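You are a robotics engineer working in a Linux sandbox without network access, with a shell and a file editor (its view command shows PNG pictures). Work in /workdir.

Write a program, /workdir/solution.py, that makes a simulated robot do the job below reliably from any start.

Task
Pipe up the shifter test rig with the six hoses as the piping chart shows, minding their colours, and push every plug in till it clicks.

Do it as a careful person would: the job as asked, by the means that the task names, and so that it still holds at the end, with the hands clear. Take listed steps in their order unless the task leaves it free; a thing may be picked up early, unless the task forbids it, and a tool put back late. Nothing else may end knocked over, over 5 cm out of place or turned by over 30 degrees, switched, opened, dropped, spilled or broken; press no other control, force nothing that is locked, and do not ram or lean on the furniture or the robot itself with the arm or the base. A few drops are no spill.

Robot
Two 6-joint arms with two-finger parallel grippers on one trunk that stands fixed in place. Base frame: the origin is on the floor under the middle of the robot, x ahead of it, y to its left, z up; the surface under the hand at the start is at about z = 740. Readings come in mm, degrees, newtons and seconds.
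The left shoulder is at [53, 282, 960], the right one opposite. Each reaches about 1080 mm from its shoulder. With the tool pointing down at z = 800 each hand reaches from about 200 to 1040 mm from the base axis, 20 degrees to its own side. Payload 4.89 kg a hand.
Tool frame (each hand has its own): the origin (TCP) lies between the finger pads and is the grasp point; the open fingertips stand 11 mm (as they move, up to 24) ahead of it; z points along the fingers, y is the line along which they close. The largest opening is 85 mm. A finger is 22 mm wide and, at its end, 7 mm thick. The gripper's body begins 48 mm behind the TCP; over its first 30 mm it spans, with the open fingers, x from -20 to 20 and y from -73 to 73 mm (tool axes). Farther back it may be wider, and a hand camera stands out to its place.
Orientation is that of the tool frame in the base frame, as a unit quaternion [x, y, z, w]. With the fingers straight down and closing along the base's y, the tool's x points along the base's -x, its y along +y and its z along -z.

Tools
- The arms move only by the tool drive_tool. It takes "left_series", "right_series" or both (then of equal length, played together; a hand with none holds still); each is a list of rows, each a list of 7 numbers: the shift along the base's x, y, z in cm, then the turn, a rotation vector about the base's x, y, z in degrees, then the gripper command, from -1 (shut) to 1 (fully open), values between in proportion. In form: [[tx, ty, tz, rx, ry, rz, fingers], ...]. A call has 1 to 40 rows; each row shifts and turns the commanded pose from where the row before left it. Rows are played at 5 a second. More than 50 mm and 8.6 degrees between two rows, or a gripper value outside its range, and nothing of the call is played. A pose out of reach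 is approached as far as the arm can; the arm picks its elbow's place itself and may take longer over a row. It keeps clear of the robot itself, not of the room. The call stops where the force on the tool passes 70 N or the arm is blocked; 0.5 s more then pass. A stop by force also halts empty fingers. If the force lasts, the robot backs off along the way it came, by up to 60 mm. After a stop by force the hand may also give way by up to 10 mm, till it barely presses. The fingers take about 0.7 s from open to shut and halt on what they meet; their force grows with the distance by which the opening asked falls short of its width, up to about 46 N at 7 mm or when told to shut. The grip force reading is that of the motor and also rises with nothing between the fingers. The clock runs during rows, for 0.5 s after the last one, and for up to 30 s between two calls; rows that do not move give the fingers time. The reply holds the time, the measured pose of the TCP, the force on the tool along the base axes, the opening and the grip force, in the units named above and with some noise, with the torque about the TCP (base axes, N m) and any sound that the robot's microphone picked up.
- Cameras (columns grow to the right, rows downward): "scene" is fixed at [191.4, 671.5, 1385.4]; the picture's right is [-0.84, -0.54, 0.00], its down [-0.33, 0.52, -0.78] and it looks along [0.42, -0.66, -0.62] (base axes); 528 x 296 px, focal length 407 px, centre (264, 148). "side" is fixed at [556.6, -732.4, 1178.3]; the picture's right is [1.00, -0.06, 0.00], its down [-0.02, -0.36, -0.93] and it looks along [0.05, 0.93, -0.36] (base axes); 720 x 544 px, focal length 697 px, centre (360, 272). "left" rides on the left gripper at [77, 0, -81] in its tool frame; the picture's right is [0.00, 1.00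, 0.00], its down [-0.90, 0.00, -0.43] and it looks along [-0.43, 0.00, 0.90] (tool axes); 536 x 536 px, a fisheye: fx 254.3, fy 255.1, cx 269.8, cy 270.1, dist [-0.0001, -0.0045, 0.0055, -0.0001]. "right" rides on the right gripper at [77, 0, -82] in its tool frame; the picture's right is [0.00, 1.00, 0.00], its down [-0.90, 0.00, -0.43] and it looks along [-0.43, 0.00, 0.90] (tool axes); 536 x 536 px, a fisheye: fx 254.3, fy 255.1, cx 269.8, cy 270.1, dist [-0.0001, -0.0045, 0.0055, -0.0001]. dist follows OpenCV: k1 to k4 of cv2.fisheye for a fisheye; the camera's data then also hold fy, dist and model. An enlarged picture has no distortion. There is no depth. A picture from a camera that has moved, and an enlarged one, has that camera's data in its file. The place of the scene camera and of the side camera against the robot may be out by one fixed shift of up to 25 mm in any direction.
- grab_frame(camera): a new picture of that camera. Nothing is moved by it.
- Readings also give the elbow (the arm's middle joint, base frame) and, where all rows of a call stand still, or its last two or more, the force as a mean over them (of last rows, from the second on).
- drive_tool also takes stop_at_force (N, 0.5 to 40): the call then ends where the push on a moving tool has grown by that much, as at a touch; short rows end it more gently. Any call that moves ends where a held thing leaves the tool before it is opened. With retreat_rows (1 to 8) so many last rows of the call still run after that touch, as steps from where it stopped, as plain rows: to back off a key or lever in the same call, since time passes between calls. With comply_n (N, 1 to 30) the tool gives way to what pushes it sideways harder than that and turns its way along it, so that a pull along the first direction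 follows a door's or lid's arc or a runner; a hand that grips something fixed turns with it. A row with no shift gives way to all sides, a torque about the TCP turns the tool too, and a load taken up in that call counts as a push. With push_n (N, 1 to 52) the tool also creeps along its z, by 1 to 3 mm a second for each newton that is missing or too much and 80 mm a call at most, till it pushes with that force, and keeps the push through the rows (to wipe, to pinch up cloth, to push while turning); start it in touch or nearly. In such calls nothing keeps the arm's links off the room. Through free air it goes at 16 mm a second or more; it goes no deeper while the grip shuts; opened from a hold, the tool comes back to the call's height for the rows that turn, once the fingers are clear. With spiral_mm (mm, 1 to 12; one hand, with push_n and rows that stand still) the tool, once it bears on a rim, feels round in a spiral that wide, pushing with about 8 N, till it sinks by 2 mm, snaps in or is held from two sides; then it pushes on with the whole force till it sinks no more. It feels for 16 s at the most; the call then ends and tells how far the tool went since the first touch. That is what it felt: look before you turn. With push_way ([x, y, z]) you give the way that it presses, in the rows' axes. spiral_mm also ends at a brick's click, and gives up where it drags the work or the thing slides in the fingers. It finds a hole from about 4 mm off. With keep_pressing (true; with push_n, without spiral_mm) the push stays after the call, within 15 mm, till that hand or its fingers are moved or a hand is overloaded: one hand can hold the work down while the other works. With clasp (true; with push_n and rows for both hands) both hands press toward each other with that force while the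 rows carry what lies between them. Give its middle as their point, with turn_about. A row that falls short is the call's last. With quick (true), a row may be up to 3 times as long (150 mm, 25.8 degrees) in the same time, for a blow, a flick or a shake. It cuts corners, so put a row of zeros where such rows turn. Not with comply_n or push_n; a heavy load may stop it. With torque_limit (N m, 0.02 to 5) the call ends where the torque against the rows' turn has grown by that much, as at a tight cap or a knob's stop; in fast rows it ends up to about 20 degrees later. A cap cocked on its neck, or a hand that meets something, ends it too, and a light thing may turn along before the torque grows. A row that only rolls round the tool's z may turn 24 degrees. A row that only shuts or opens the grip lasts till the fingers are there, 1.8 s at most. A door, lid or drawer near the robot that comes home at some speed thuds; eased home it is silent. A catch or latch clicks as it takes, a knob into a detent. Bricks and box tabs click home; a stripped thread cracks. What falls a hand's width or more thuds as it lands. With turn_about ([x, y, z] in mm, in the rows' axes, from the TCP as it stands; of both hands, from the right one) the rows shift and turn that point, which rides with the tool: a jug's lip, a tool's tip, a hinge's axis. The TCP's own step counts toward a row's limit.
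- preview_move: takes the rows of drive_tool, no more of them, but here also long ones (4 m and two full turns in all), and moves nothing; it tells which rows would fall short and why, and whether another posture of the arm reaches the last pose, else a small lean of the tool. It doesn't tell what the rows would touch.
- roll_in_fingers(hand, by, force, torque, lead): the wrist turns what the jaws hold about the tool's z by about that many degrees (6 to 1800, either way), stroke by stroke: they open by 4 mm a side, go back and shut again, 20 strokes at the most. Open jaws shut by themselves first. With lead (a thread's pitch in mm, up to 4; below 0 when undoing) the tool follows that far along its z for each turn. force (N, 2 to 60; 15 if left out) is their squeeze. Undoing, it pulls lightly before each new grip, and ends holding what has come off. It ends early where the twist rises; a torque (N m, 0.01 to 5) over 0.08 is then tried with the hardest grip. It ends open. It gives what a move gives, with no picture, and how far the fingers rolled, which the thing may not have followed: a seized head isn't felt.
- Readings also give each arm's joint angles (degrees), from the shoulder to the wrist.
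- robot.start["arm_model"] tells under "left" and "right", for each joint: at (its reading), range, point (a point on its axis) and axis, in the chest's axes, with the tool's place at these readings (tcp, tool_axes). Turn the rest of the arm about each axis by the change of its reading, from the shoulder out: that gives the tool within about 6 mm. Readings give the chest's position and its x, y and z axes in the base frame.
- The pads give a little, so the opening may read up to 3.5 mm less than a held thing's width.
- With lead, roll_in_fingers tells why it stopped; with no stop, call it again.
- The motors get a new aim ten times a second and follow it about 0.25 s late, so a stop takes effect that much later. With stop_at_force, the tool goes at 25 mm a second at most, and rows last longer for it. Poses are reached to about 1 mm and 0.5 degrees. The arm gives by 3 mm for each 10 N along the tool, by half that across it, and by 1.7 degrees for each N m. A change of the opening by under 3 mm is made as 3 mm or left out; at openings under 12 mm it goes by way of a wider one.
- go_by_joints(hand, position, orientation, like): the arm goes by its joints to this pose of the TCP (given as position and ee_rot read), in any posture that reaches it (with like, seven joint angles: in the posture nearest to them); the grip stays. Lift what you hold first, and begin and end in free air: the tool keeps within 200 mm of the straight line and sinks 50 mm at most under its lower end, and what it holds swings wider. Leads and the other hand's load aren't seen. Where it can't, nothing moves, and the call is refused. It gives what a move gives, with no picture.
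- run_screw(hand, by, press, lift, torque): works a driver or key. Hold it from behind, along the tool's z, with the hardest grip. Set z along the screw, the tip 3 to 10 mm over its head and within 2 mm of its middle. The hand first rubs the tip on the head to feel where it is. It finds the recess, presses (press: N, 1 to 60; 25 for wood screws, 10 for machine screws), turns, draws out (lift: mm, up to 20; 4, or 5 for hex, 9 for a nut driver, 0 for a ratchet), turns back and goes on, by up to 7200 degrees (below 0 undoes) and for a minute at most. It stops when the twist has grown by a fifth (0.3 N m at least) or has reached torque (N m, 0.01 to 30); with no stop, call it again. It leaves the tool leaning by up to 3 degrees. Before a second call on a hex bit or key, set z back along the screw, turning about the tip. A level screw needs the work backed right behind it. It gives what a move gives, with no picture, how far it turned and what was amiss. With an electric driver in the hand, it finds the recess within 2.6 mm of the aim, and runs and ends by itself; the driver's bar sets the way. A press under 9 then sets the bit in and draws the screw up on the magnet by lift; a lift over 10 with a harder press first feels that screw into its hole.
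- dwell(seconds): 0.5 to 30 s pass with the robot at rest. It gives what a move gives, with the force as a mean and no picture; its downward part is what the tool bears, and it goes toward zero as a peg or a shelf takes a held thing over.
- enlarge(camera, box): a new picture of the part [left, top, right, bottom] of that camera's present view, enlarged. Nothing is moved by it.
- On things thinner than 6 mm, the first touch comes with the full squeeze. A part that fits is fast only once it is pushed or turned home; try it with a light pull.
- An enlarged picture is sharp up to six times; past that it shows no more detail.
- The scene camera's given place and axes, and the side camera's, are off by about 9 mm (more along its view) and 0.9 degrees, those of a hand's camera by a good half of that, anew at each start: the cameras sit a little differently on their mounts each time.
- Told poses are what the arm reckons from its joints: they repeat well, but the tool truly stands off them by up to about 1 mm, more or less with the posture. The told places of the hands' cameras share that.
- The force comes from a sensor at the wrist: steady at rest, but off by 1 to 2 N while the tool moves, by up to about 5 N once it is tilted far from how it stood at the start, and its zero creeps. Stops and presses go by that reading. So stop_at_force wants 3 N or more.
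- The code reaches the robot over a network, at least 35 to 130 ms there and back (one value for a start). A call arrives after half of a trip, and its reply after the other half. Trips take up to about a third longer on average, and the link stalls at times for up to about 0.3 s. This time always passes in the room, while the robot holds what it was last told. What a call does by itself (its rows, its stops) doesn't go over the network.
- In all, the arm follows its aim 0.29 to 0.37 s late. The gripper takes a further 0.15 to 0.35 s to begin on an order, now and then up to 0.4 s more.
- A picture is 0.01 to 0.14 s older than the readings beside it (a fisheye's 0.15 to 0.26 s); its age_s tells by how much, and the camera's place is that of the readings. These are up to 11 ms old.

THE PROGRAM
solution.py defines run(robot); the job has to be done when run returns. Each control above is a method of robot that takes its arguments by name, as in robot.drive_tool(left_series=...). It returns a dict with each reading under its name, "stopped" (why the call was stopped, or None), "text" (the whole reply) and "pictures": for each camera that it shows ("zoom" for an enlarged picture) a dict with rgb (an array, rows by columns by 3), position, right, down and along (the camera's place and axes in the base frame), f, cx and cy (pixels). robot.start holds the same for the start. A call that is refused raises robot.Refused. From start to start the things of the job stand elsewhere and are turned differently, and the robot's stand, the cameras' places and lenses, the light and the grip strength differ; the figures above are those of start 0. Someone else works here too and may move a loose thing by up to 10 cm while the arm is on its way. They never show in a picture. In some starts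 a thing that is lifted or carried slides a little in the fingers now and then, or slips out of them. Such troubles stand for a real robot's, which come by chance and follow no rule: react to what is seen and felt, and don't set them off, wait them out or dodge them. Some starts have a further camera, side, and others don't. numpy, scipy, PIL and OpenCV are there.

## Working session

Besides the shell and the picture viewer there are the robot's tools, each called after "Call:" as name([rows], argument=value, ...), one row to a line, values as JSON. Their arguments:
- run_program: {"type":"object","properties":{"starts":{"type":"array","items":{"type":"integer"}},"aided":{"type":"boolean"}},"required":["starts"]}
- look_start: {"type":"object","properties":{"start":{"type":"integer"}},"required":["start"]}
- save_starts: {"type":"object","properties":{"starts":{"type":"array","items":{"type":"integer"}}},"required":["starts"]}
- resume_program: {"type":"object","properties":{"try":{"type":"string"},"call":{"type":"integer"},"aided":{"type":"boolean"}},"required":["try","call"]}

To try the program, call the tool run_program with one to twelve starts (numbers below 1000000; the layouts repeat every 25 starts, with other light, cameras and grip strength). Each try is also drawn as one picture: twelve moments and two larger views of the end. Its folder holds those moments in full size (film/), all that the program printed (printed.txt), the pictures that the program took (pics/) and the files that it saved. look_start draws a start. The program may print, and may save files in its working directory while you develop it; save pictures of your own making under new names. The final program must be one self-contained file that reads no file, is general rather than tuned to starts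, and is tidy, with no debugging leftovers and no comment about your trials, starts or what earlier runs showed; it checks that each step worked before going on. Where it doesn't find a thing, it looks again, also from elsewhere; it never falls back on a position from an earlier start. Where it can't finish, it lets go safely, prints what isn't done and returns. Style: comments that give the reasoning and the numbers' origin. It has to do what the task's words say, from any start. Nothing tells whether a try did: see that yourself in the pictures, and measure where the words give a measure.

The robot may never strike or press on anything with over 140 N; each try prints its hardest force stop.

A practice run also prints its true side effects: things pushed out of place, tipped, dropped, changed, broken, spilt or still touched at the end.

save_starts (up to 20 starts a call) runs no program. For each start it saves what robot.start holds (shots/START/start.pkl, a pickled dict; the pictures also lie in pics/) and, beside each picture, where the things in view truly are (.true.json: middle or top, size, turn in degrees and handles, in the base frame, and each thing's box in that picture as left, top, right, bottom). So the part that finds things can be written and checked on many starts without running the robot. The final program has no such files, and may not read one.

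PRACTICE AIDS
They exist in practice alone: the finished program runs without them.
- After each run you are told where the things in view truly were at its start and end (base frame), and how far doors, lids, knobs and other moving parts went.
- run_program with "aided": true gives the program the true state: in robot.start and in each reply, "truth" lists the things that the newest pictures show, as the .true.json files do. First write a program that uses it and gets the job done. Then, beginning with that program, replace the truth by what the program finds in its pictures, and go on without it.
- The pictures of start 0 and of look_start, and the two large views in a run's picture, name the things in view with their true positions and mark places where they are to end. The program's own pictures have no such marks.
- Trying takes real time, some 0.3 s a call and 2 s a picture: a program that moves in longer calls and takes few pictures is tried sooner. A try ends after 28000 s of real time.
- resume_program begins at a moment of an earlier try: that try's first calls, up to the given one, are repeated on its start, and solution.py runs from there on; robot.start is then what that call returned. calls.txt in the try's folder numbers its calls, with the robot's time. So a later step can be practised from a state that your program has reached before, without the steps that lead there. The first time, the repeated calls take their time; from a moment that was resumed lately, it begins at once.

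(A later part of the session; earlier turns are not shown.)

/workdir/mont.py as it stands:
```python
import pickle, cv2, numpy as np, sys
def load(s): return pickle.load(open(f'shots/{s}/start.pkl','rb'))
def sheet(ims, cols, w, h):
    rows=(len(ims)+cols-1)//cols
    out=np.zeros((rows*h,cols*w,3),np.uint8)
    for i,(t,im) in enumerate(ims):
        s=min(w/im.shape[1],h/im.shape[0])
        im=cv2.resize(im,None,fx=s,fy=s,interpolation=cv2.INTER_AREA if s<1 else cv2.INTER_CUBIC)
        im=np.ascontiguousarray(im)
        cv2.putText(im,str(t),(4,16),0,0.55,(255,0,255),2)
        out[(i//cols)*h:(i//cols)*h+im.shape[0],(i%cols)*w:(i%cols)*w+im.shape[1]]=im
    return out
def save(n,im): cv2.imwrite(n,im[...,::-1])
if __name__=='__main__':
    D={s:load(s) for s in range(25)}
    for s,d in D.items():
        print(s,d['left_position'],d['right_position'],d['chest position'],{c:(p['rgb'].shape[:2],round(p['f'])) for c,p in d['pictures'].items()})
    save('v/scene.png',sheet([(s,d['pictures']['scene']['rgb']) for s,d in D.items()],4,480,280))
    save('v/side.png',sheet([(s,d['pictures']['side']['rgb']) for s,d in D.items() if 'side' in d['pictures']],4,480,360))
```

View /workdir/v/a.png

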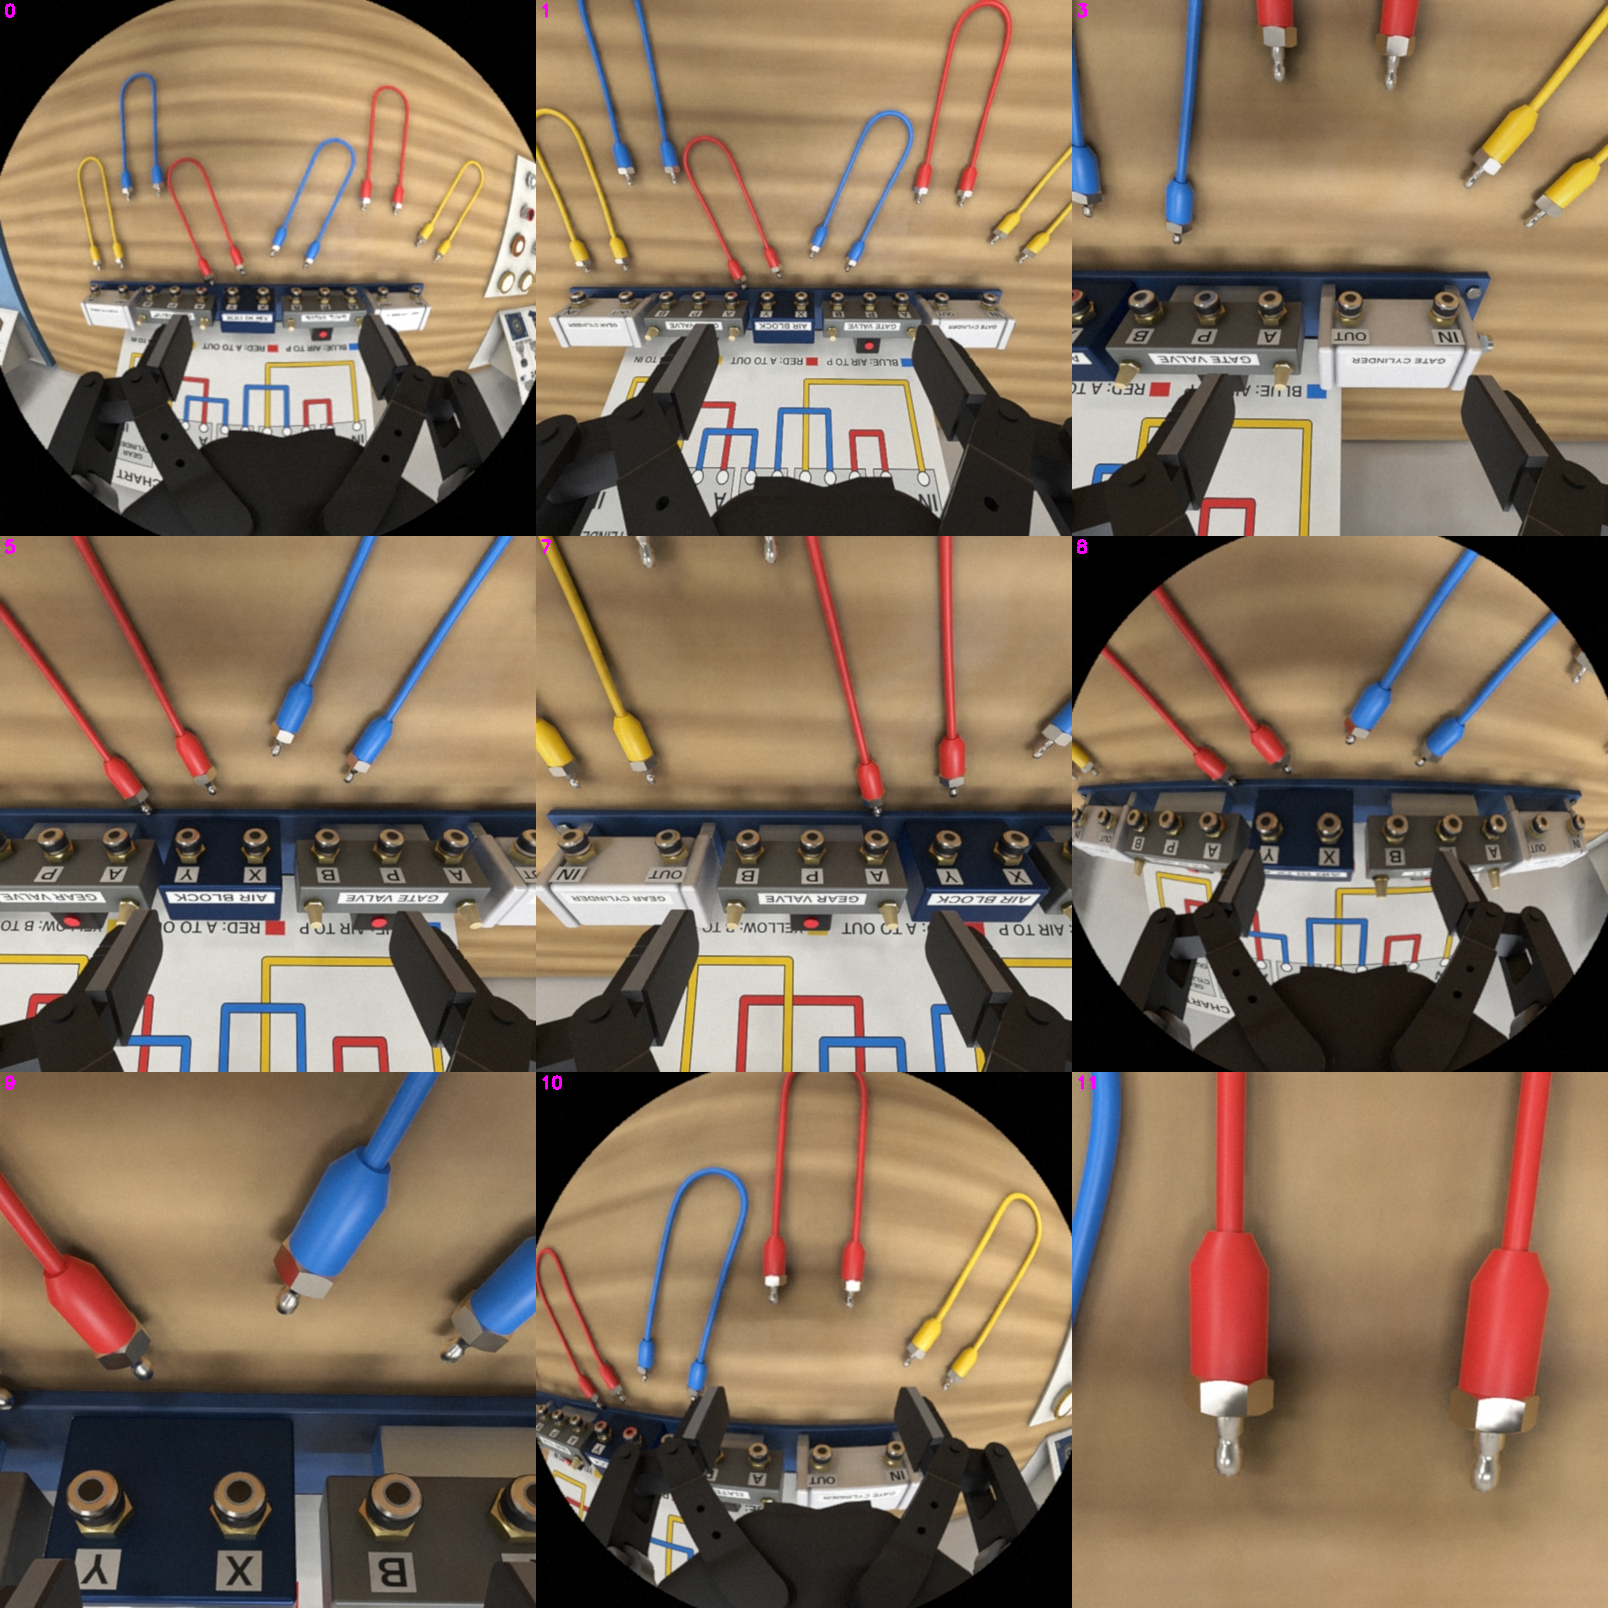

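```bash
cd /workdir; cat > geo.py <<'E'
import numpy as np, cv2
def axes(p): return np.array([p['right'],p['down'],p['along']],float)
def project(p,X):
    c=(np.asarray(X,float)-p['position'])@axes(p).T
    if p.get('model')=='fisheye':
        r=np.hypot(c[...,0],c[...,1])+1e-12; th=np.arctan2(r,c[...,2]); k=p['dist']; t2=th*th
        d=th*(1+t2*(k[0]+t2*(k[1]+t2*(k[2]+t2*k[3]))))/r
        return np.stack([p['f']*c[...,0]*d+p['cx'],p['fy']*c[...,1]*d+p['cy']],-1)
    return np.stack([p['f']*c[...,0]/c[...,2]+p['cx'],p.get('fy',p['f'])*c[...,1]/c[...,2]+p['cy']],-1)
def rays(p,uv):
    uv=np.asarray(uv,float)
    x=(uv[...,0]-p['cx'])/p['f']; y=(uv[...,1]-p['cy'])/p.get('fy',p['f'])
    if p.get('model')=='fisheye':
        d=np.hypot(x,y)+1e-12; th=d.copy(); k=p['dist']
        for _ in range(6):
            t2=th*th; th=d/(1+t2*(k[0]+t2*(k[1]+t2*(k[2]+t2*k[3]))))
        c=np.stack([x/d*np.sin(th),y/d*np.sin(th),np.cos(th)],-1)
    else:
        c=np.stack([x,y,np.ones_like(x)],-1); c/=np.linalg.norm(c,axis=-1,keepdims=True)
    return c@axes(p)
def onplane(p,uv,p0,n):
    d=rays(p,uv); n=np.asarray(n,float)
    t=((np.asarray(p0)-p['position'])@n)/(d@n)
    return p['position']+d*t[...,None]
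def tri(obs):
    A=np.zeros((3,3));b=np.zeros(3)
    for p,uv in obs:
        d=rays(p,uv);M=np.eye(3)-np.outer(d,d);A+=M;b+=M@p['position']
    X=np.linalg.solve(A,b)
    return X,[np.round(project(p,X)-uv,1) for p,uv in obs]
def ortho(p,o,u,v,w,h,s):
    g=np.asarray(o,float)+np.arange(w)[None,:,None]*s*np.asarray(u,float)+np.arange(h)[:,None,None]*s*np.asarray(v,float)
    m=project(p,g).astype(np.float32)
    return cv2.remap(p['rgb'],m[...,0],m[...,1],cv2.INTER_CUBIC)
E
python3 -c "
from mont import *
from geo import *
L=pickle.load(open('runs/004_start0/log.pkl','rb'))
P=[list(r['pictures'].values())[0] for r in L]
print(tri([(P[5],(253,300)),(P[7],(1016-536,303)),(P[9],(239,1496-1072))]))
print(tri([(P[5],(187,300)),(P[7],(947-536,302)),(P[9],(91,1494-1072))]))
print(tri([(P[5],(327,300)),(P[3],(1141-1072,299)),(P[9],(394,1496-1072))]))
print(tri([(P[5],(391,301)),(P[3],(1206-1072,299))]))
print(tri([(P[5],(455,302)),(P[3],(1271-1072,299))]))
X=tri([(P[5],(253,300)),(P[7],(1016-536,303)),(P[9],(239,1496-1072))])[0]
for i,uv in [(3,(1352-1072,299)),(3,(1447-1072,299)),(7,(572-536,301)),(7,(667-536,301)),(7,(747-536,301)),(7,(811-536,301)),(7,(876-536,301))]:
    print(onplane(P[i],uv,X,(0,0,1)))
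a=ortho(P[11],(570,195,747.5),(1,0,0),(0,1,0),800,800,0.1)
for k in range(0,800,100): cv2.line(a,(k,0),(k,15),(0,0,0));cv2.line(a,(0,k),(15,k),(0,0,0))
b=ortho(P[9],(X[0],X[1]+50,X[2]+35),(0,-1,0),(0,0,-1),800,800,0.1)
save('v/a.png',np.hstack([a,b]))
"
```

```text
(array([739.26945201,  70.68750154, 782.83206557]), [array([0.6, 2. ]), array([ 0.7, -1.3]), array([-2.2, -1.7])])
(array([740.05089879,  29.01211475, 781.63698587]), [array([-0.4,  1.7]), array([ 0.9, -0.5]), array([-0.7, -2.9])])
(array([739.03068077, 115.84800536, 782.07569281]), [array([-0.3,  0.7]), array([-1.,  1.]), array([ 2.5, -3.8])])
(array([740.18819072, 156.20896843, 780.61456516]), [array([-0. , -0.7]), array([0.1, 0.7])])
(array([741.23502663, 196.68200387, 780.05737805]), [array([-0. , -1.3]), array([0.1, 1.2])])
[737.65660481 247.37715996 782.83206557]
[737.75169928 305.59644673 782.83206557]
[ 737.60436849 -202.51358661  782.83206557]
[ 737.82429474 -144.24852464  782.83206557]
[738.00955    -95.16884935 782.83206557]
[738.1577899  -55.8956524  782.83206557]
[738.30837854 -16.00020472 782.83206557]
```

View /workdir/v/a.png

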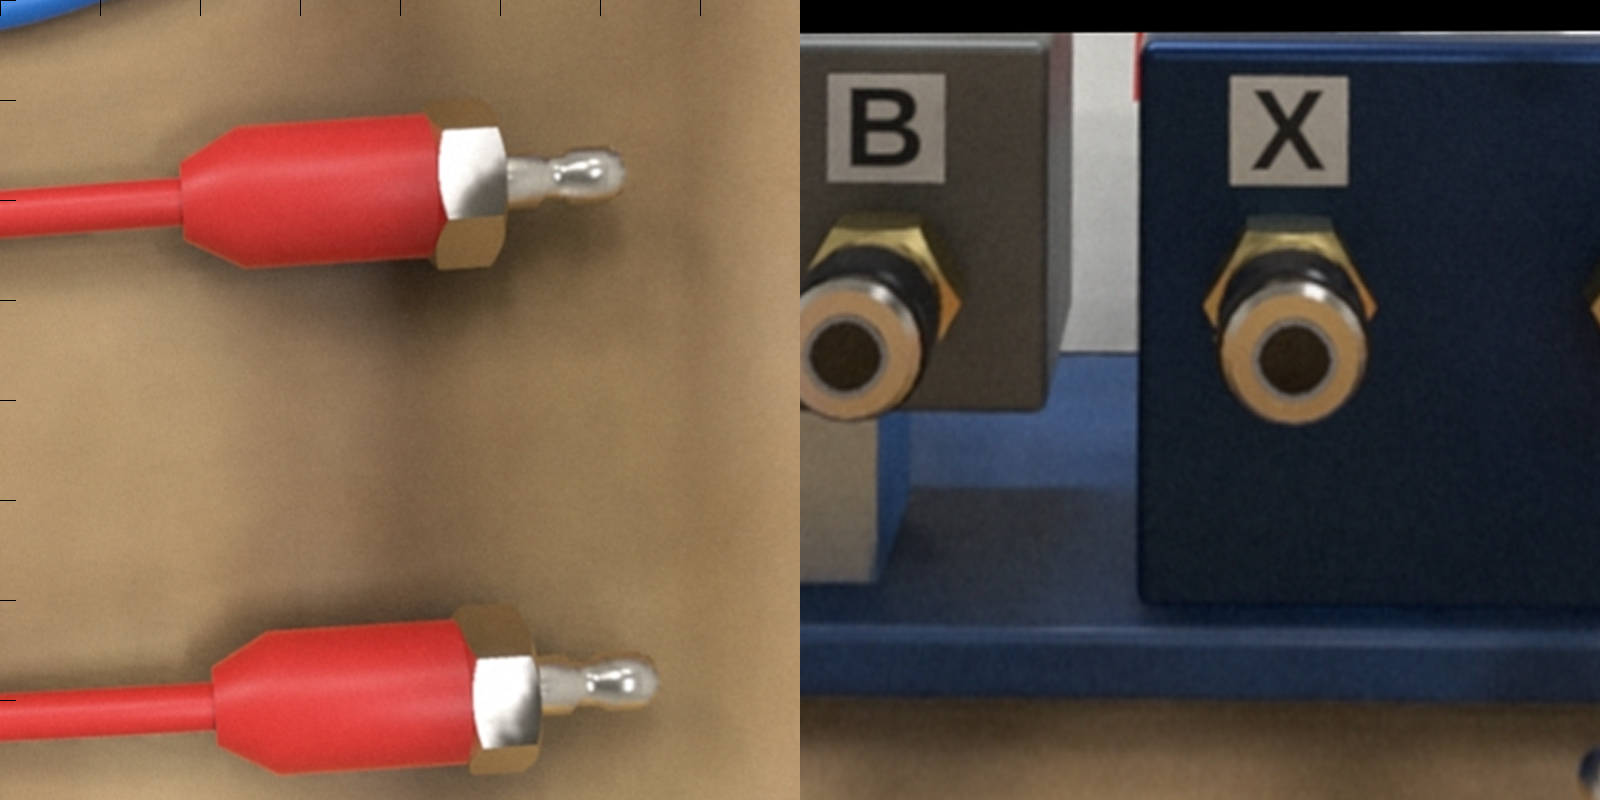

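```bash
cd /workdir; cat > xlib.py <<'E'
import numpy as np, pickle, time
from scipy.spatial.transform import Rotation as Rot
DOWN=np.array([[-1,0,0],[0,1,0],[0,0,-1.]])
def ori(yaw=0,pitch=0):
    return (Rot.from_euler('z',yaw,degrees=True)*Rot.from_euler('y',pitch,degrees=True)).as_matrix()@DOWN
class X:
    def __init__(s,robot):
        s.robot=robot; s.r=robot.start; s.log=[]; s.g={'left':1,'right':1}
    def show(s,h,tag):
        r=s.r
        print(tag,r['clock'],h,r[h+'_position'],np.round((Rot.from_quat(r[h+'_ee_rot'])*Rot.from_matrix(DOWN).inv()).as_rotvec(degrees=True),1),'F',r[h+'_contact_force'],'T',r[h+'_torque'],'gap',r[h+'_finger_gap'],r[h+'_grasp_force'],r['stopped'],
          {k:v for k,v in r.items() if not k.startswith(('left_','right_','chest')) and k not in('text','clock','stopped','pictures','truth','arm_model')})
    def rows(s,h,rows,**k):
        s.r=s.robot.drive_tool(**{h+'_series':[[float(x) for x in a] for a in rows]},**k)
        s.show(h,'rows %s'%k)
        return s.r
    def move(s,h,p,R,gap=None,step=40,still=1,**k):
        if gap is not None: s.g[h]=gap/42.5-1
        g=s.g[h]; r=s.r
        p0=np.array(r[h+'_position']);R0=Rot.from_quat(r[h+'_ee_rot'])
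        d=np.array(p)-p0; rv=(Rot.from_matrix(R)*R0.inv()).as_rotvec(degrees=True)
        n=int(max(1,np.ceil(np.linalg.norm(d)/step),np.ceil(np.linalg.norm(rv)/8)))
        return s.rows(h,[[*(d/n/10),*(rv/n),g]]*n+[[0,0,0,0,0,0,g]]*still,**k)
    def grip(s,h,gap):
        s.g[h]=gap/42.5-1
        return s.rows(h,[[0,0,0,0,0,0,s.g[h]]]*2)
    def snap(s,h,box=None):
        r=s.robot.grab_frame(camera=h) if box is None else s.robot.enlarge(camera=h,box=box)
        p=list(r['pictures'].values())[0]; p['state']={k:v for k,v in s.r.items() if k!='pictures'}; p['truth']=r.get('truth')
        s.log.append(p); pickle.dump(s.log,open('log.pkl','wb'))
        return p
E
cat xlib.py > solution.py; cat >> solution.py <<'E'
def run(robot):
    x=X(robot); h='left'
    x.move('right',[560,-300,1050],ori())
    x.move(h,[603,261.5,800],ori(-3),gap=0)
    x.move(h,[603,300,780],ori(-3))
    x.move(h,[603,300,750],ori(-3),step=3,still=0,stop_at_force=4)
    x.rows(h,[[0,0,0,0,0,0,-1]]*3)
    x.rows(h,[[0,0,1,0,0,0,-1]]+[[0,0,0,0,0,0,-1]]*2)
    x.move(h,[603,300,800],ori(-3))
    x.move(h,[603,261.5,800],ori(-3),gap=30)
    x.move(h,[603,261.5,766],ori(-3),step=15)
    x.snap(h); x.snap(h,[190,230,350,390])
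    x.grip(h,0)
    x.snap(h); x.snap(h,[190,230,350,390])
    x.move(h,[603,261.5,798.5],ori(-3),step=15)
    x.snap(h,[190,230,350,390])
    x.move(h,[695,246,798.5],ori(0),step=20)
    x.snap(h); x.snap(h,[190,230,350,390]); x.snap('side'); x.snap('side',[330,230,510,366]); x.snap('scene')
E
cat > showlog.py <<'E'
from mont import *
import glob
run=sorted(glob.glob('runs/*'))[-1] if len(sys.argv)<2 or sys.argv[1]=='-' else glob.glob('runs/'+sys.argv[1]+'*')[0]
L=pickle.load(open(run+'/log.pkl','rb'))
idx=[int(a) for a in sys.argv[2].split(',')] if len(sys.argv)>2 else range(len(L))
save('v/a.png',sheet([(i,L[i]['rgb']) for i in idx],min(3,len(idx)),536,536))
E
```

```text
(no output)
```

Call:
run_program(starts=[0])

```text
start 0: the program ran to its end; ended at 19 s after 22 calls; force stops 0; side effects: hose red0 a is still touched; picture: runs/005_start0/film.png
truly, at the start (base frame, mm): blue hose middle [599.0, 148.0, 743.0]; blue hose plug middle [699.0, 136.0, 747.0], turned -112.0 degrees; blue hose plug middle [680.0, 88.0, 747.0], turned -112.0 degrees; blue hose middle [491.0, -109.0, 743.0]; blue hose plug middle [587.0, -80.0, 747.0], turned -88.0 degrees; blue hose plug middle [589.0, -131.0, 747.0], turned -88.0 degrees; red hose middle [512.0, 240.0, 743.0]; red hose plug middle [611.0, 261.0, 747.0], turned -93.0 degrees; red hose plug middle [608.0, 209.0, 747.0], turned -93.0 degrees; red hose middle [626.0, -25.0, 743.0]; red hose plug middle [709.0, 31.0, 747.0], turned -71.0 degrees; red hose plug middle [726.0, -18.0, 747.0], turned -71.0 degrees; yellow hose middle [589.0, 390.0, 743.0]; yellow hose plug middle [687.0, 365.0, 747.0], turned -119.0 degrees; yellow hose plug middle [661.0, 320.0, 747.0], turned -119.0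 degrees; yellow hose middle [603.0, -200.0, 743.0]
truly, at the end (base frame, mm): blue hose middle [599.0, 148.0, 743.0]; blue hose plug middle [699.0, 136.0, 747.0], turned -112.0 degrees; blue hose plug middle [680.0, 88.0, 747.0], turned -112.0 degrees; blue hose middle [491.0, -109.0, 743.0]; blue hose plug middle [587.0, -80.0, 747.0], turned -88.0 degrees; blue hose plug middle [589.0, -131.0, 747.0], turned -88.0 degrees; red hose middle [598.0, 233.0, 753.0]; red hose plug middle [704.0, 245.0, 779.0], turned -90.0 degrees; red hose plug middle [673.0, 165.0, 748.0], turned -113.0 degrees; red hose middle [626.0, -25.0, 743.0]; red hose plug middle [709.0, 31.0, 747.0], turned -71.0 degrees; red hose plug middle [726.0, -18.0, 747.0], turned -71.0 degrees; yellow hose middle [589.0, 390.0, 743.0]; yellow hose plug middle [687.0, 365.0, 747.0], turned -119.0 degrees; yellow hose plug middle [661.0, 320.0, 747.0], turned -119.0 degrees; yellow hose middle [603.0, -200.0, 743.0]
.1, 0.3, -0.1] T [-0.05, 0.02, -0.02] gap 85.2 0.1 None {"right joints allow a turn about the tool's z of": [170.0, -170.0]}
rows {} 4.1 left [601.9, 261.0, 799.6] [ 0.2 -0.1 -2.9] F [-0.5, -0.1, 0.5] T [0.02, -0.07, 0.01] gap 0.0 36.6 None {"left joints allow a turn about the tool's z of": [170.0, -170.0]}
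rows {} 5.4 left [603.4, 300.0, 780.1] [-0.1  0.3 -3.3] F [-0.6, 0.7, 0.2] T [-0.1, -0.09, 0.01] gap 0.0 36.9 None {"left joints allow a turn about the tool's z of": [170.0, -180.0]}
rows {'stop_at_force': 4} 7.5 left [603.6, 300.0, 764.1] [ 0.2 -0.1 -2.7] F [-0.4, 0.6, 0.5] T [-0.11, -0.02, 0.02] gap 0.0 37.5 stopped in row 8 (left hand): the force on the tool changed by as much as was asked; the commanded pose now lies on the row's line, as far along as the tool got {"left joints allow a turn about the tool's z of": [170.0, -180.0], 'stopped in row 8 (left hand)': "the force on the tool changed by as much as was asked; the commanded pose now lies on the row's line, as far along as the tool got"}
rows {} 8.8 left [603.6, 300.0, 764.1] [ 0.2 -0.1 -2.7] F [-0.3, 0.8, 0.0] T [-0.11, -0.03, 0.01] gap 0.0 36.8 None {"left joints allow a turn about the tool's z of": [170.0, -180.0]}
rows {} 10.0 left [603.4, 300.1, 773.9] [ 0.2 -0.1 -2.7] F [-0.6, 0.5, -0.6] T [-0.05, -0.08, -0.01] gap 0.0 36.9 None {"left joints allow a turn about the tool's z of": [170.0, -180.0]}
rows {} 11.1 left [603.5, 300.1, 799.9] [-0.5  0.  -3.3] F [0.2, 1.2, 0.0] T [-0.17, 0.03, -0.01] gap 0.0 37.3 None {"left joints allow a turn about the tool's z of": [170.0, -180.0]}
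rows {} 12.2 left [602.7, 261.6, 800.3] [ 0.2 -0.1 -2.7] F [-0.3, 0.9, 0.0] T [-0.12, -0.05, -0.01] gap 30.0 0.0 None {"left joints allow a turn about the tool's z of": [170.0, -170.0]}
rows {} 13.6 left [602.8, 261.7, 766.1] [-0.1  0.3 -3.3] F [-0.3, 0.0, 0.4] T [-0.01, -0.05, 0.01] gap 30.0 0.0 None {"left joints allow a turn about the tool's z of": [170.0, -170.0]}
rows {} 15.4 left [602.8, 261.7, 766.1] [-0.1  0.3 -3.3] F [0.1, 0.1, 0.1] T [-0.01, -0.01, 0.01] gap 14.5 46.0 None {"left joints allow a turn about the tool's z of": [170.0, -170.0]}
rows {} 17.1 left [603.3, 261.1, 798.4] [ 0.2  0.  -2.7] F [-0.4, 0.2, -0.5] T [-0.02, -0.06, -0.01] gap 14.5 46.1 None {"left joints allow a turn about the tool's z of": [170.0, -170.0]}
rows {} 19.0 left [695.2, 246.1, 797.9] [-0.2 -0.5  0. ] F [-0.7, 0.2, -0.2] T [-0.03, -0.1, 0.0] gap 14.5 46.0 None {"left joints allow a turn about the tool's z of": [170.0, -170.0]}
```

```bash
cd /workdir; cat $(ls -d runs/* | tail -1)/printed.txt; python3 showlog.py - 0,1,2,3,4,5,6,7,8
```

```text
rows {} 1.9 right [559.4, -299.6, 1049.8] [0. 0. 0.] F [-0.1, 0.3, -0.1] T [-0.05, 0.02, -0.02] gap 85.2 0.1 None {"right joints allow a turn about the tool's z of": [170.0, -170.0]}
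rows {} 4.1 left [601.9, 261.0, 799.6] [ 0.2 -0.1 -2.9] F [-0.5, -0.1, 0.5] T [0.02, -0.07, 0.01] gap 0.0 36.6 None {"left joints allow a turn about the tool's z of": [170.0, -170.0]}
rows {} 5.4 left [603.4, 300.0, 780.1] [-0.1  0.3 -3.3] F [-0.6, 0.7, 0.2] T [-0.1, -0.09, 0.01] gap 0.0 36.9 None {"left joints allow a turn about the tool's z of": [170.0, -180.0]}
rows {'stop_at_force': 4} 7.5 left [603.6, 300.0, 764.1] [ 0.2 -0.1 -2.7] F [-0.4, 0.6, 0.5] T [-0.11, -0.02, 0.02] gap 0.0 37.5 stopped in row 8 (left hand): the force on the tool changed by as much as was asked; the commanded pose now lies on the row's line, as far along as the tool got {"left joints allow a turn about the tool's z of": [170.0, -180.0], 'stopped in row 8 (left hand)': "the force on the tool changed by as much as was asked; the commanded pose now lies on the row's line, as far along as the tool got"}
rows {} 8.8 left [603.6, 300.0, 764.1] [ 0.2 -0.1 -2.7] F [-0.3, 0.8, 0.0] T [-0.11, -0.03, 0.01] gap 0.0 36.8 None {"left joints allow a turn about the tool's z of": [170.0, -180.0]}
rows {} 10.0 left [603.4, 300.1, 773.9] [ 0.2 -0.1 -2.7] F [-0.6, 0.5, -0.6] T [-0.05, -0.08, -0.01] gap 0.0 36.9 None {"left joints allow a turn about the tool's z of": [170.0, -180.0]}
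rows {} 11.1 left [603.5, 300.1, 799.9] [-0.5  0.  -3.3] F [0.2, 1.2, 0.0] T [-0.17, 0.03, -0.01] gap 0.0 37.3 None {"left joints allow a turn about the tool's z of": [170.0, -180.0]}
rows {} 12.2 left [602.7, 261.6, 800.3] [ 0.2 -0.1 -2.7] F [-0.3, 0.9, 0.0] T [-0.12, -0.05, -0.01] gap 30.0 0.0 None {"left joints allow a turn about the tool's z of": [170.0, -170.0]}
rows {} 13.6 left [602.8, 261.7, 766.1] [-0.1  0.3 -3.3] F [-0.3, 0.0, 0.4] T [-0.01, -0.05, 0.01] gap 30.0 0.0 None {"left joints allow a turn about the tool's z of": [170.0, -170.0]}
rows {} 15.4 left [602.8, 261.7, 766.1] [-0.1  0.3 -3.3] F [0.1, 0.1, 0.1] T [-0.01, -0.01, 0.01] gap 14.5 46.0 None {"left joints allow a turn about the tool's z of": [170.0, -170.0]}
rows {} 17.1 left [603.3, 261.1, 798.4] [ 0.2  0.  -2.7] F [-0.4, 0.2, -0.5] T [-0.02, -0.06, -0.01] gap 14.5 46.1 None {"left joints allow a turn about the tool's z of": [170.0, -170.0]}
rows {} 19.0 left [695.2, 246.1, 797.9] [-0.2 -0.5  0. ] F [-0.7, 0.2, -0.2] T [-0.03, -0.1, 0.0] gap 14.5 46.0 None {"left joints allow a turn about the tool's z of": [170.0, -170.0]}
```

View /workdir/v/a.png

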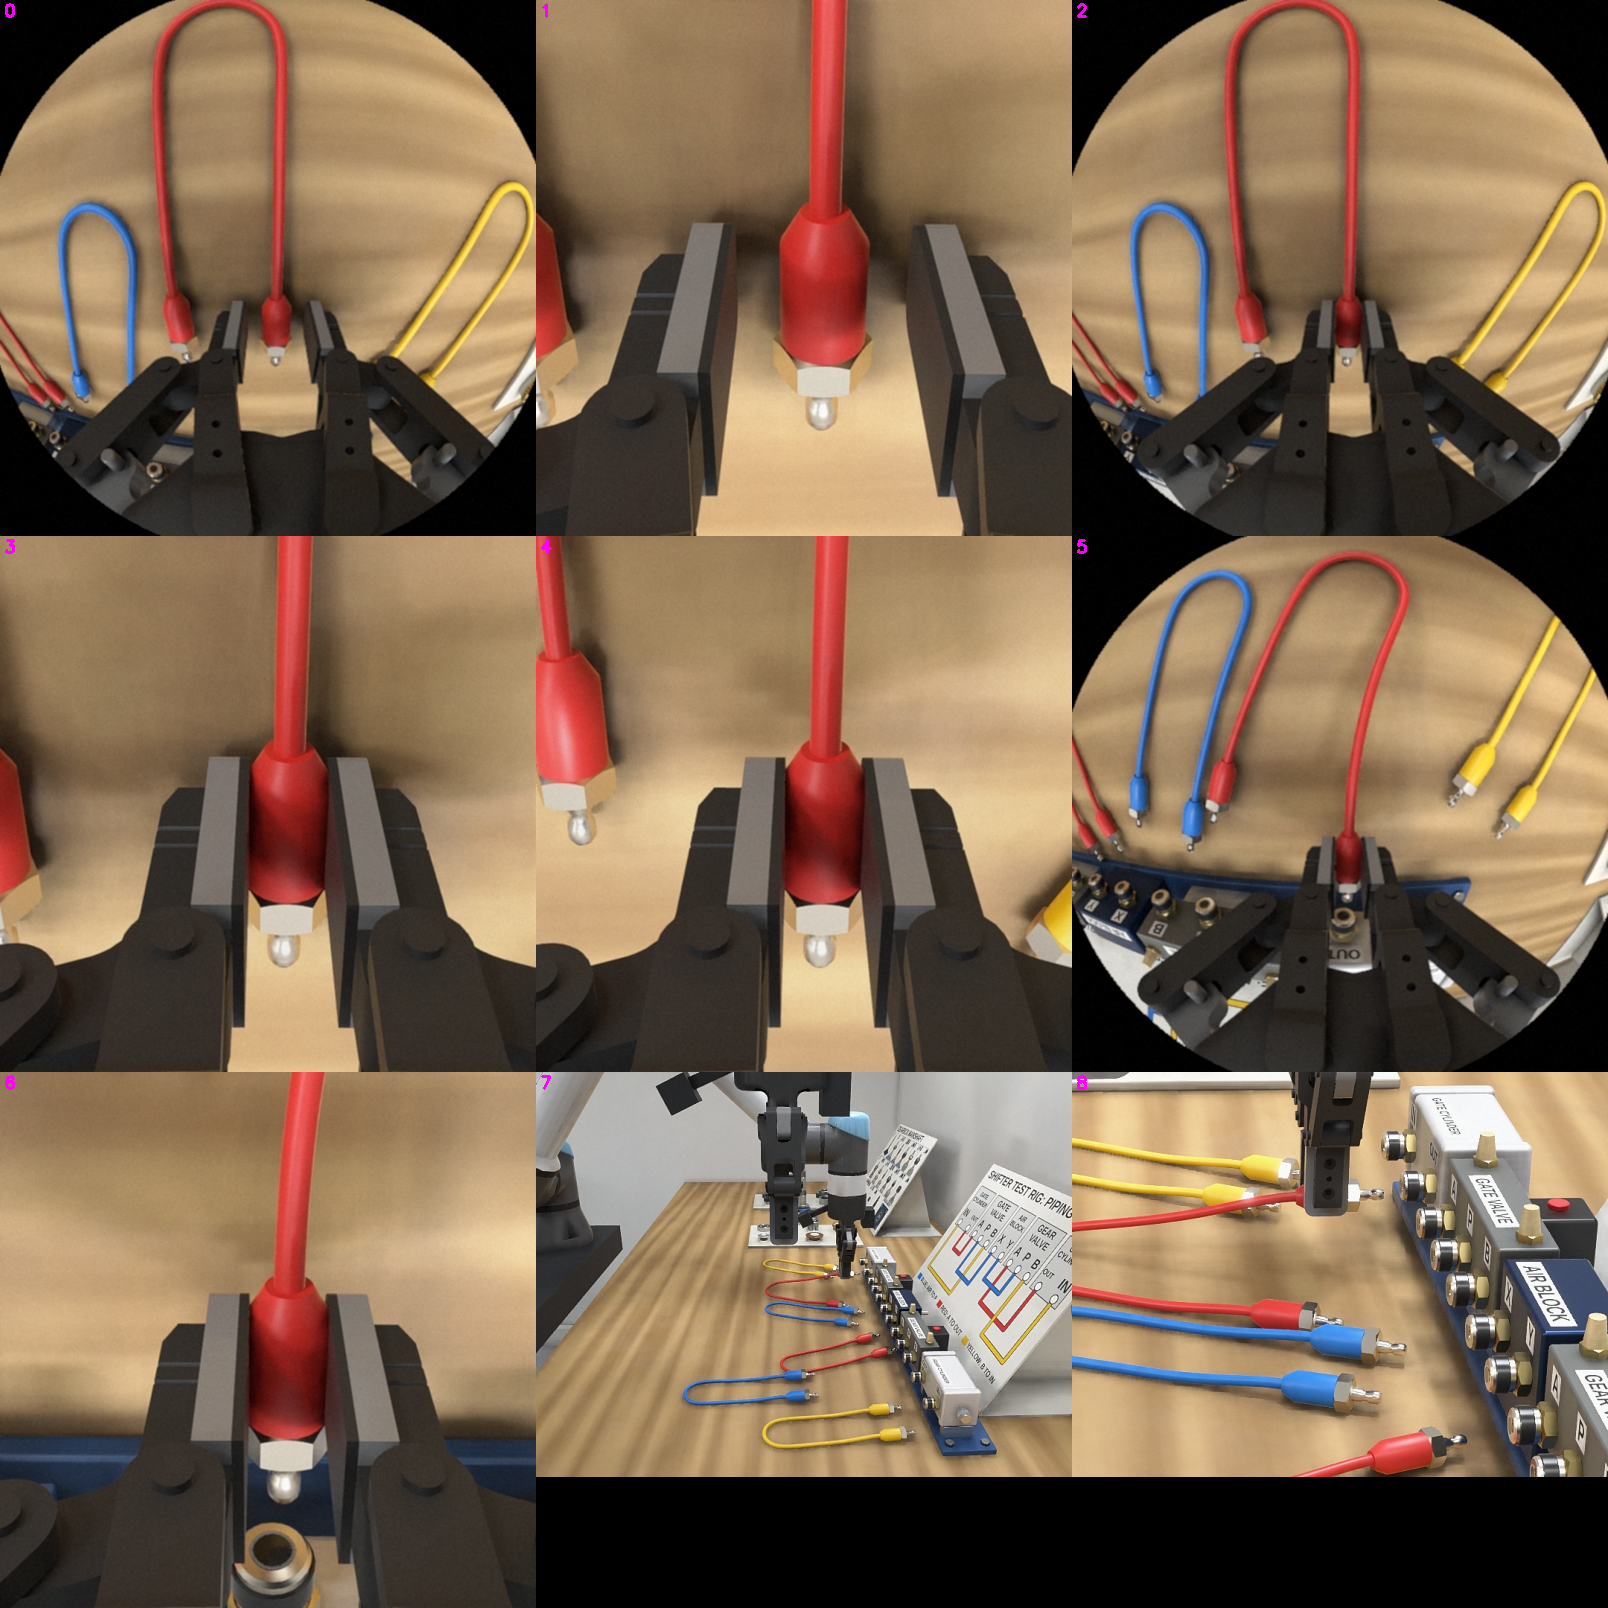

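```bash
cd /workdir; cat xlib.py > solution.py; cat >> solution.py <<'E'
def run(robot):
    x=X(robot); h='left'; x.g[h]=-1
    Z=[0,0,0,0,0,0,-1]
    x.rows(h,[[1.0,0,0,0,0,0,-1]]+[Z]*2)
    x.snap(h,[225,310,315,400]); x.snap('side',[400,240,470,292])
    for i in range(14):
        r=x.rows(h,[[0.15,0,0,0,0,0,-1]]+[Z]*2)
        if i in(3,7): x.snap(h,[225,310,315,400])
        if r[h+'_contact_force'][0]<-35: break
    print(r['text'])
    x.snap(h,[225,310,315,400]); x.snap('side',[400,240,470,292])
    for i in range(6):
        r=x.rows(h,[[-0.15,0,0,0,0,0,-1]]+[Z]*2)
        if r[h+'_contact_force'][0]>4: break
    x.grip(h,26)
    x.rows(h,[[0,0,3,0,0,0,x.g[h]]]*3)
    x.snap(h); 
E
cat > pr.sh <<'E'
cat $(ls -d /workdir/runs/* | tail -1)/printed.txt | sed -e 's/{"\(left\|right\) joints allow[^]]*]//'
E
chmod +x pr.sh
```

```text
(no output)
```

Call:
resume_program(try="runs/005_start0", call=22)

```text
start 0: the program ran to its end; ended at 40 s after 22 calls; force stops 0; side effects: none; picture: runs/006_start0/film.png
truly, at the start (base frame, mm): blue hose middle [599.0, 148.0, 743.0]; blue hose plug middle [699.0, 136.0, 747.0], turned -112.0 degrees; blue hose plug middle [680.0, 88.0, 747.0], turned -112.0 degrees; blue hose middle [491.0, -109.0, 743.0]; blue hose plug middle [587.0, -80.0, 747.0], turned -88.0 degrees; blue hose plug middle [589.0, -131.0, 747.0], turned -88.0 degrees; red hose middle [512.0, 240.0, 743.0]; red hose plug middle [611.0, 261.0, 747.0], turned -93.0 degrees; red hose plug middle [608.0, 209.0, 747.0], turned -93.0 degrees; red hose middle [626.0, -25.0, 743.0]; red hose plug middle [709.0, 31.0, 747.0], turned -71.0 degrees; red hose plug middle [726.0, -18.0, 747.0], turned -71.0 degrees; yellow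 hose middle [589.0, 390.0, 743.0]; yellow hose plug middle [687.0, 365.0, 747.0], turned -119.0 degrees; yellow hose plug middle [661.0, 320.0, 747.0], turned -119.0 degrees; yellow hose middle [603.0, -200.0, 743.0]
truly, at the end (base frame, mm): blue hose middle [599.0, 148.0, 743.0]; blue hose plug middle [699.0, 136.0, 747.0], turned -112.0 degrees; blue hose plug middle [680.0, 88.0, 747.0], turned -112.0 degrees; blue hose middle [491.0, -109.0, 743.0]; blue hose plug middle [587.0, -80.0, 747.0], turned -88.0 degrees; blue hose plug middle [589.0, -131.0, 747.0], turned -88.0 degrees; red hose middle [608.0, 233.0, 744.0]; red hose plug middle [712.0, 239.0, 747.0], turned -103.0 degrees; red hose plug middle [685.0, 160.0, 747.0], turned -118.0 degrees; red hose middle [626.0, -25.0, 743.0]; red hose plug middle [709.0, 31.0, 747.0], turned -71.0 degrees; red hose plug middle [726.0, -18.0, 747.0], turned -71.0 degrees; yellow hose middle [589.0, 390.0, 743.0]; yellow hose plug middle [687.0, 365.0, 747.0], turned -119.0 degrees; yellow hose plug middle [661.0, 320.0, 747.0], turned -119.0 degrees; yellow hose middle [603.0, -200.0, 743.0]
 29.6 left [704.5, 246.0, 798.7] [-0.1  1.3  0. ] F [-36.8, 2.8, 8.3] T [-0.11, 0.39, 0.06] gap 14.5 45.2 None {"left joints allow a turn about the tool's z of": [170.0, -170.0]}
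clock: 29.6
left_position: [704.5, 246.0, 798.7]
left_ee_rot: [0.0, 1.0, -0.001, -0.011]
left_contact_force: [-36.8, 2.8, 8.3]
left_mean force: [-36.56, 2.5, 8.19]
left_torque: [-0.11, 0.39, 0.06]
left_finger_gap: 14.5
left_grasp_force: 45.2
left_joint angles: [3.5, 37.9, 0.0, 92.4, 129.0, 89.8, 3.5]
left_elbow: [320.0, 397.0, 1295.0]
right_position: [558.3, -300.0, 1050.6]
right_ee_rot: [0.0, 1.0, 0.0, 0.0]
right_contact_force: [0.2, 0.4, -0.3]
right_mean force: [0.24, 0.21, -0.39]
right_torque: [-0.06, 0.03, 0.0]
right_finger_gap: 85.2
right_grasp_force: 0.2
right_joint angles: [-1.6, 2.0, 0.0, 101.6, 103.6, 90.0, -1.6]
right_elbow: [74.9, -412.9, 1385.0]
left joints allow a turn about the tool's z of: [170.0, -170.0]
chest position: [-1.0, 0.0, 960.1]
chest axes: [[1.0, 0.0, 0.001], [0.0, 1.0, 0.0], [-0.001, 0.0, 1.0]]
rows {} 30.9 left [704.4, 245.9, 798.5] [-0.1  1.   0.1] F [-29.8, 2.7, 6.6] T [-0.1, 0.28, 0.06] gap 14.5 45.9 None {"left joints allow a turn about the tool's z of": [170.0, -170.0]}
rows {} 32.2 left [704.4, 246.0, 798.4] [-0.2  0.8  0. ] F [-25.1, 1.6, 5.4] T [-0.09, 0.2, 0.03] gap 14.5 45.5 None {"left joints allow a turn about the tool's z of": [170.0, -170.0]}
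rows {} 33.5 left [704.3, 246.0, 798.3] [-0.2  0.6 -0.1] F [-20.6, 0.8, 4.5] T [-0.17, 0.18, -0.01] gap 14.5 45.8 None {"left joints allow a turn about the tool's z of": [170.0, -170.0]}
rows {} 34.8 left [704.3, 246.0, 798.2] [-0.2  0.5  0. ] F [-18.2, 1.8, 4.0] T [-0.14, 0.17, 0.03] gap 14.5 45.7 None {"left joints allow a turn about the tool's z of": [170.0, -170.0]}
rows {} 36.0 left [704.1, 246.0, 798.1] [-0.2  0.2  0. ] F [-14.3, 0.6, 3.1] T [-0.12, 0.11, 0.0] gap 14.5 45.7 None {"left joints allow a turn about the tool's z of": [170.0, -170.0]}
rows {} 37.3 left [704.0, 246.0, 798.0] [-0.2  0.   0. ] F [-7.6, 0.7, 0.9] T [-0.13, 0.05, -0.01] gap 14.5 45.6 None {"left joints allow a turn about the tool's z of": [170.0, -170.0]}
rows {} 39.2 left [703.8, 246.0, 797.9] [-0.2  0.  -0.1] F [-1.3, 0.5, -0.6] T [-0.11, 0.04, -0.01] gap 25.5 0.2 None {"left joints allow a turn about the tool's z of": [170.0, -170.0]}
rows {} 40.4 left [706.6, 246.6, 888.3] [-0.3 -0.2 -0.1] F [-0.3, 0.8, -0.3] T [-0.11, -0.04, -0.01] gap 25.5 0.0 None {"left joints allow a turn about the tool's z of": [170.0, -170.0]}
```

```bash
cd /workdir; ./pr.sh | grep rows| head -14; python3 showlog.py - 0,1,2,3,5,6
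```

```text
rows {} 20.6 left [704.1, 246.1, 798.2] [-0.3 -0.1 -0.1] F [-3.6, -0.4, 0.2] T [-0.1, -0.05, -0.03] gap 14.5 45.2 None }
rows {} 21.9 left [704.1, 246.0, 798.3] [-0.2 -0.1  0. ] F [-7.7, 0.2, 1.5] T [-0.09, 0.03, -0.01] gap 14.5 45.2 None }
rows {} 23.2 left [704.2, 246.0, 798.4] [-0.2  0.1  0. ] F [-12.0, 1.6, 3.0] T [-0.09, 0.09, 0.03] gap 14.5 45.8 None }
rows {} 24.5 left [704.3, 246.0, 798.5] [-0.2  0.5  0. ] F [-18.4, 1.4, 4.5] T [-0.07, 0.14, 0.03] gap 14.5 45.8 None }
rows {} 25.7 left [704.3, 246.0, 798.6] [-0.2  0.6 -0.1] F [-21.0, 0.5, 4.9] T [-0.12, 0.13, 0.0] gap 14.5 45.5 None }
rows {} 27.0 left [704.4, 246.0, 798.6] [-0.2  0.7  0. ] F [-24.9, 1.2, 5.8] T [-0.09, 0.2, 0.02] gap 14.5 46.0 None }
rows {} 28.3 left [704.5, 245.9, 798.7] [-0.1  0.9  0.1] F [-29.9, 2.3, 6.8] T [-0.06, 0.23, 0.06] gap 14.5 45.6 None }
rows {} 29.6 left [704.5, 246.0, 798.7] [-0.1  1.3  0. ] F [-36.8, 2.8, 8.3] T [-0.11, 0.39, 0.06] gap 14.5 45.2 None }
rows {} 30.9 left [704.4, 245.9, 798.5] [-0.1  1.   0.1] F [-29.8, 2.7, 6.6] T [-0.1, 0.28, 0.06] gap 14.5 45.9 None }
rows {} 32.2 left [704.4, 246.0, 798.4] [-0.2  0.8  0. ] F [-25.1, 1.6, 5.4] T [-0.09, 0.2, 0.03] gap 14.5 45.5 None }
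rows {} 33.5 left [704.3, 246.0, 798.3] [-0.2  0.6 -0.1] F [-20.6, 0.8, 4.5] T [-0.17, 0.18, -0.01] gap 14.5 45.8 None }
rows {} 34.8 left [704.3, 246.0, 798.2] [-0.2  0.5  0. ] F [-18.2, 1.8, 4.0] T [-0.14, 0.17, 0.03] gap 14.5 45.7 None }
rows {} 36.0 left [704.1, 246.0, 798.1] [-0.2  0.2  0. ] F [-14.3, 0.6, 3.1] T [-0.12, 0.11, 0.0] gap 14.5 45.7 None }
rows {} 37.3 left [704.0, 246.0, 798.0] [-0.2  0.   0. ] F [-7.6, 0.7, 0.9] T [-0.13, 0.05, -0.01] gap 14.5 45.6 None }Traceback (most recent call last):
  File "/workdir/showlog.py", line 6, in <module>
    save('v/a.png',sheet([(i,L[i]['rgb']) for i in idx],min(3,len(idx)),536,536))
                             ~^^^
IndexError: list index out of range
```

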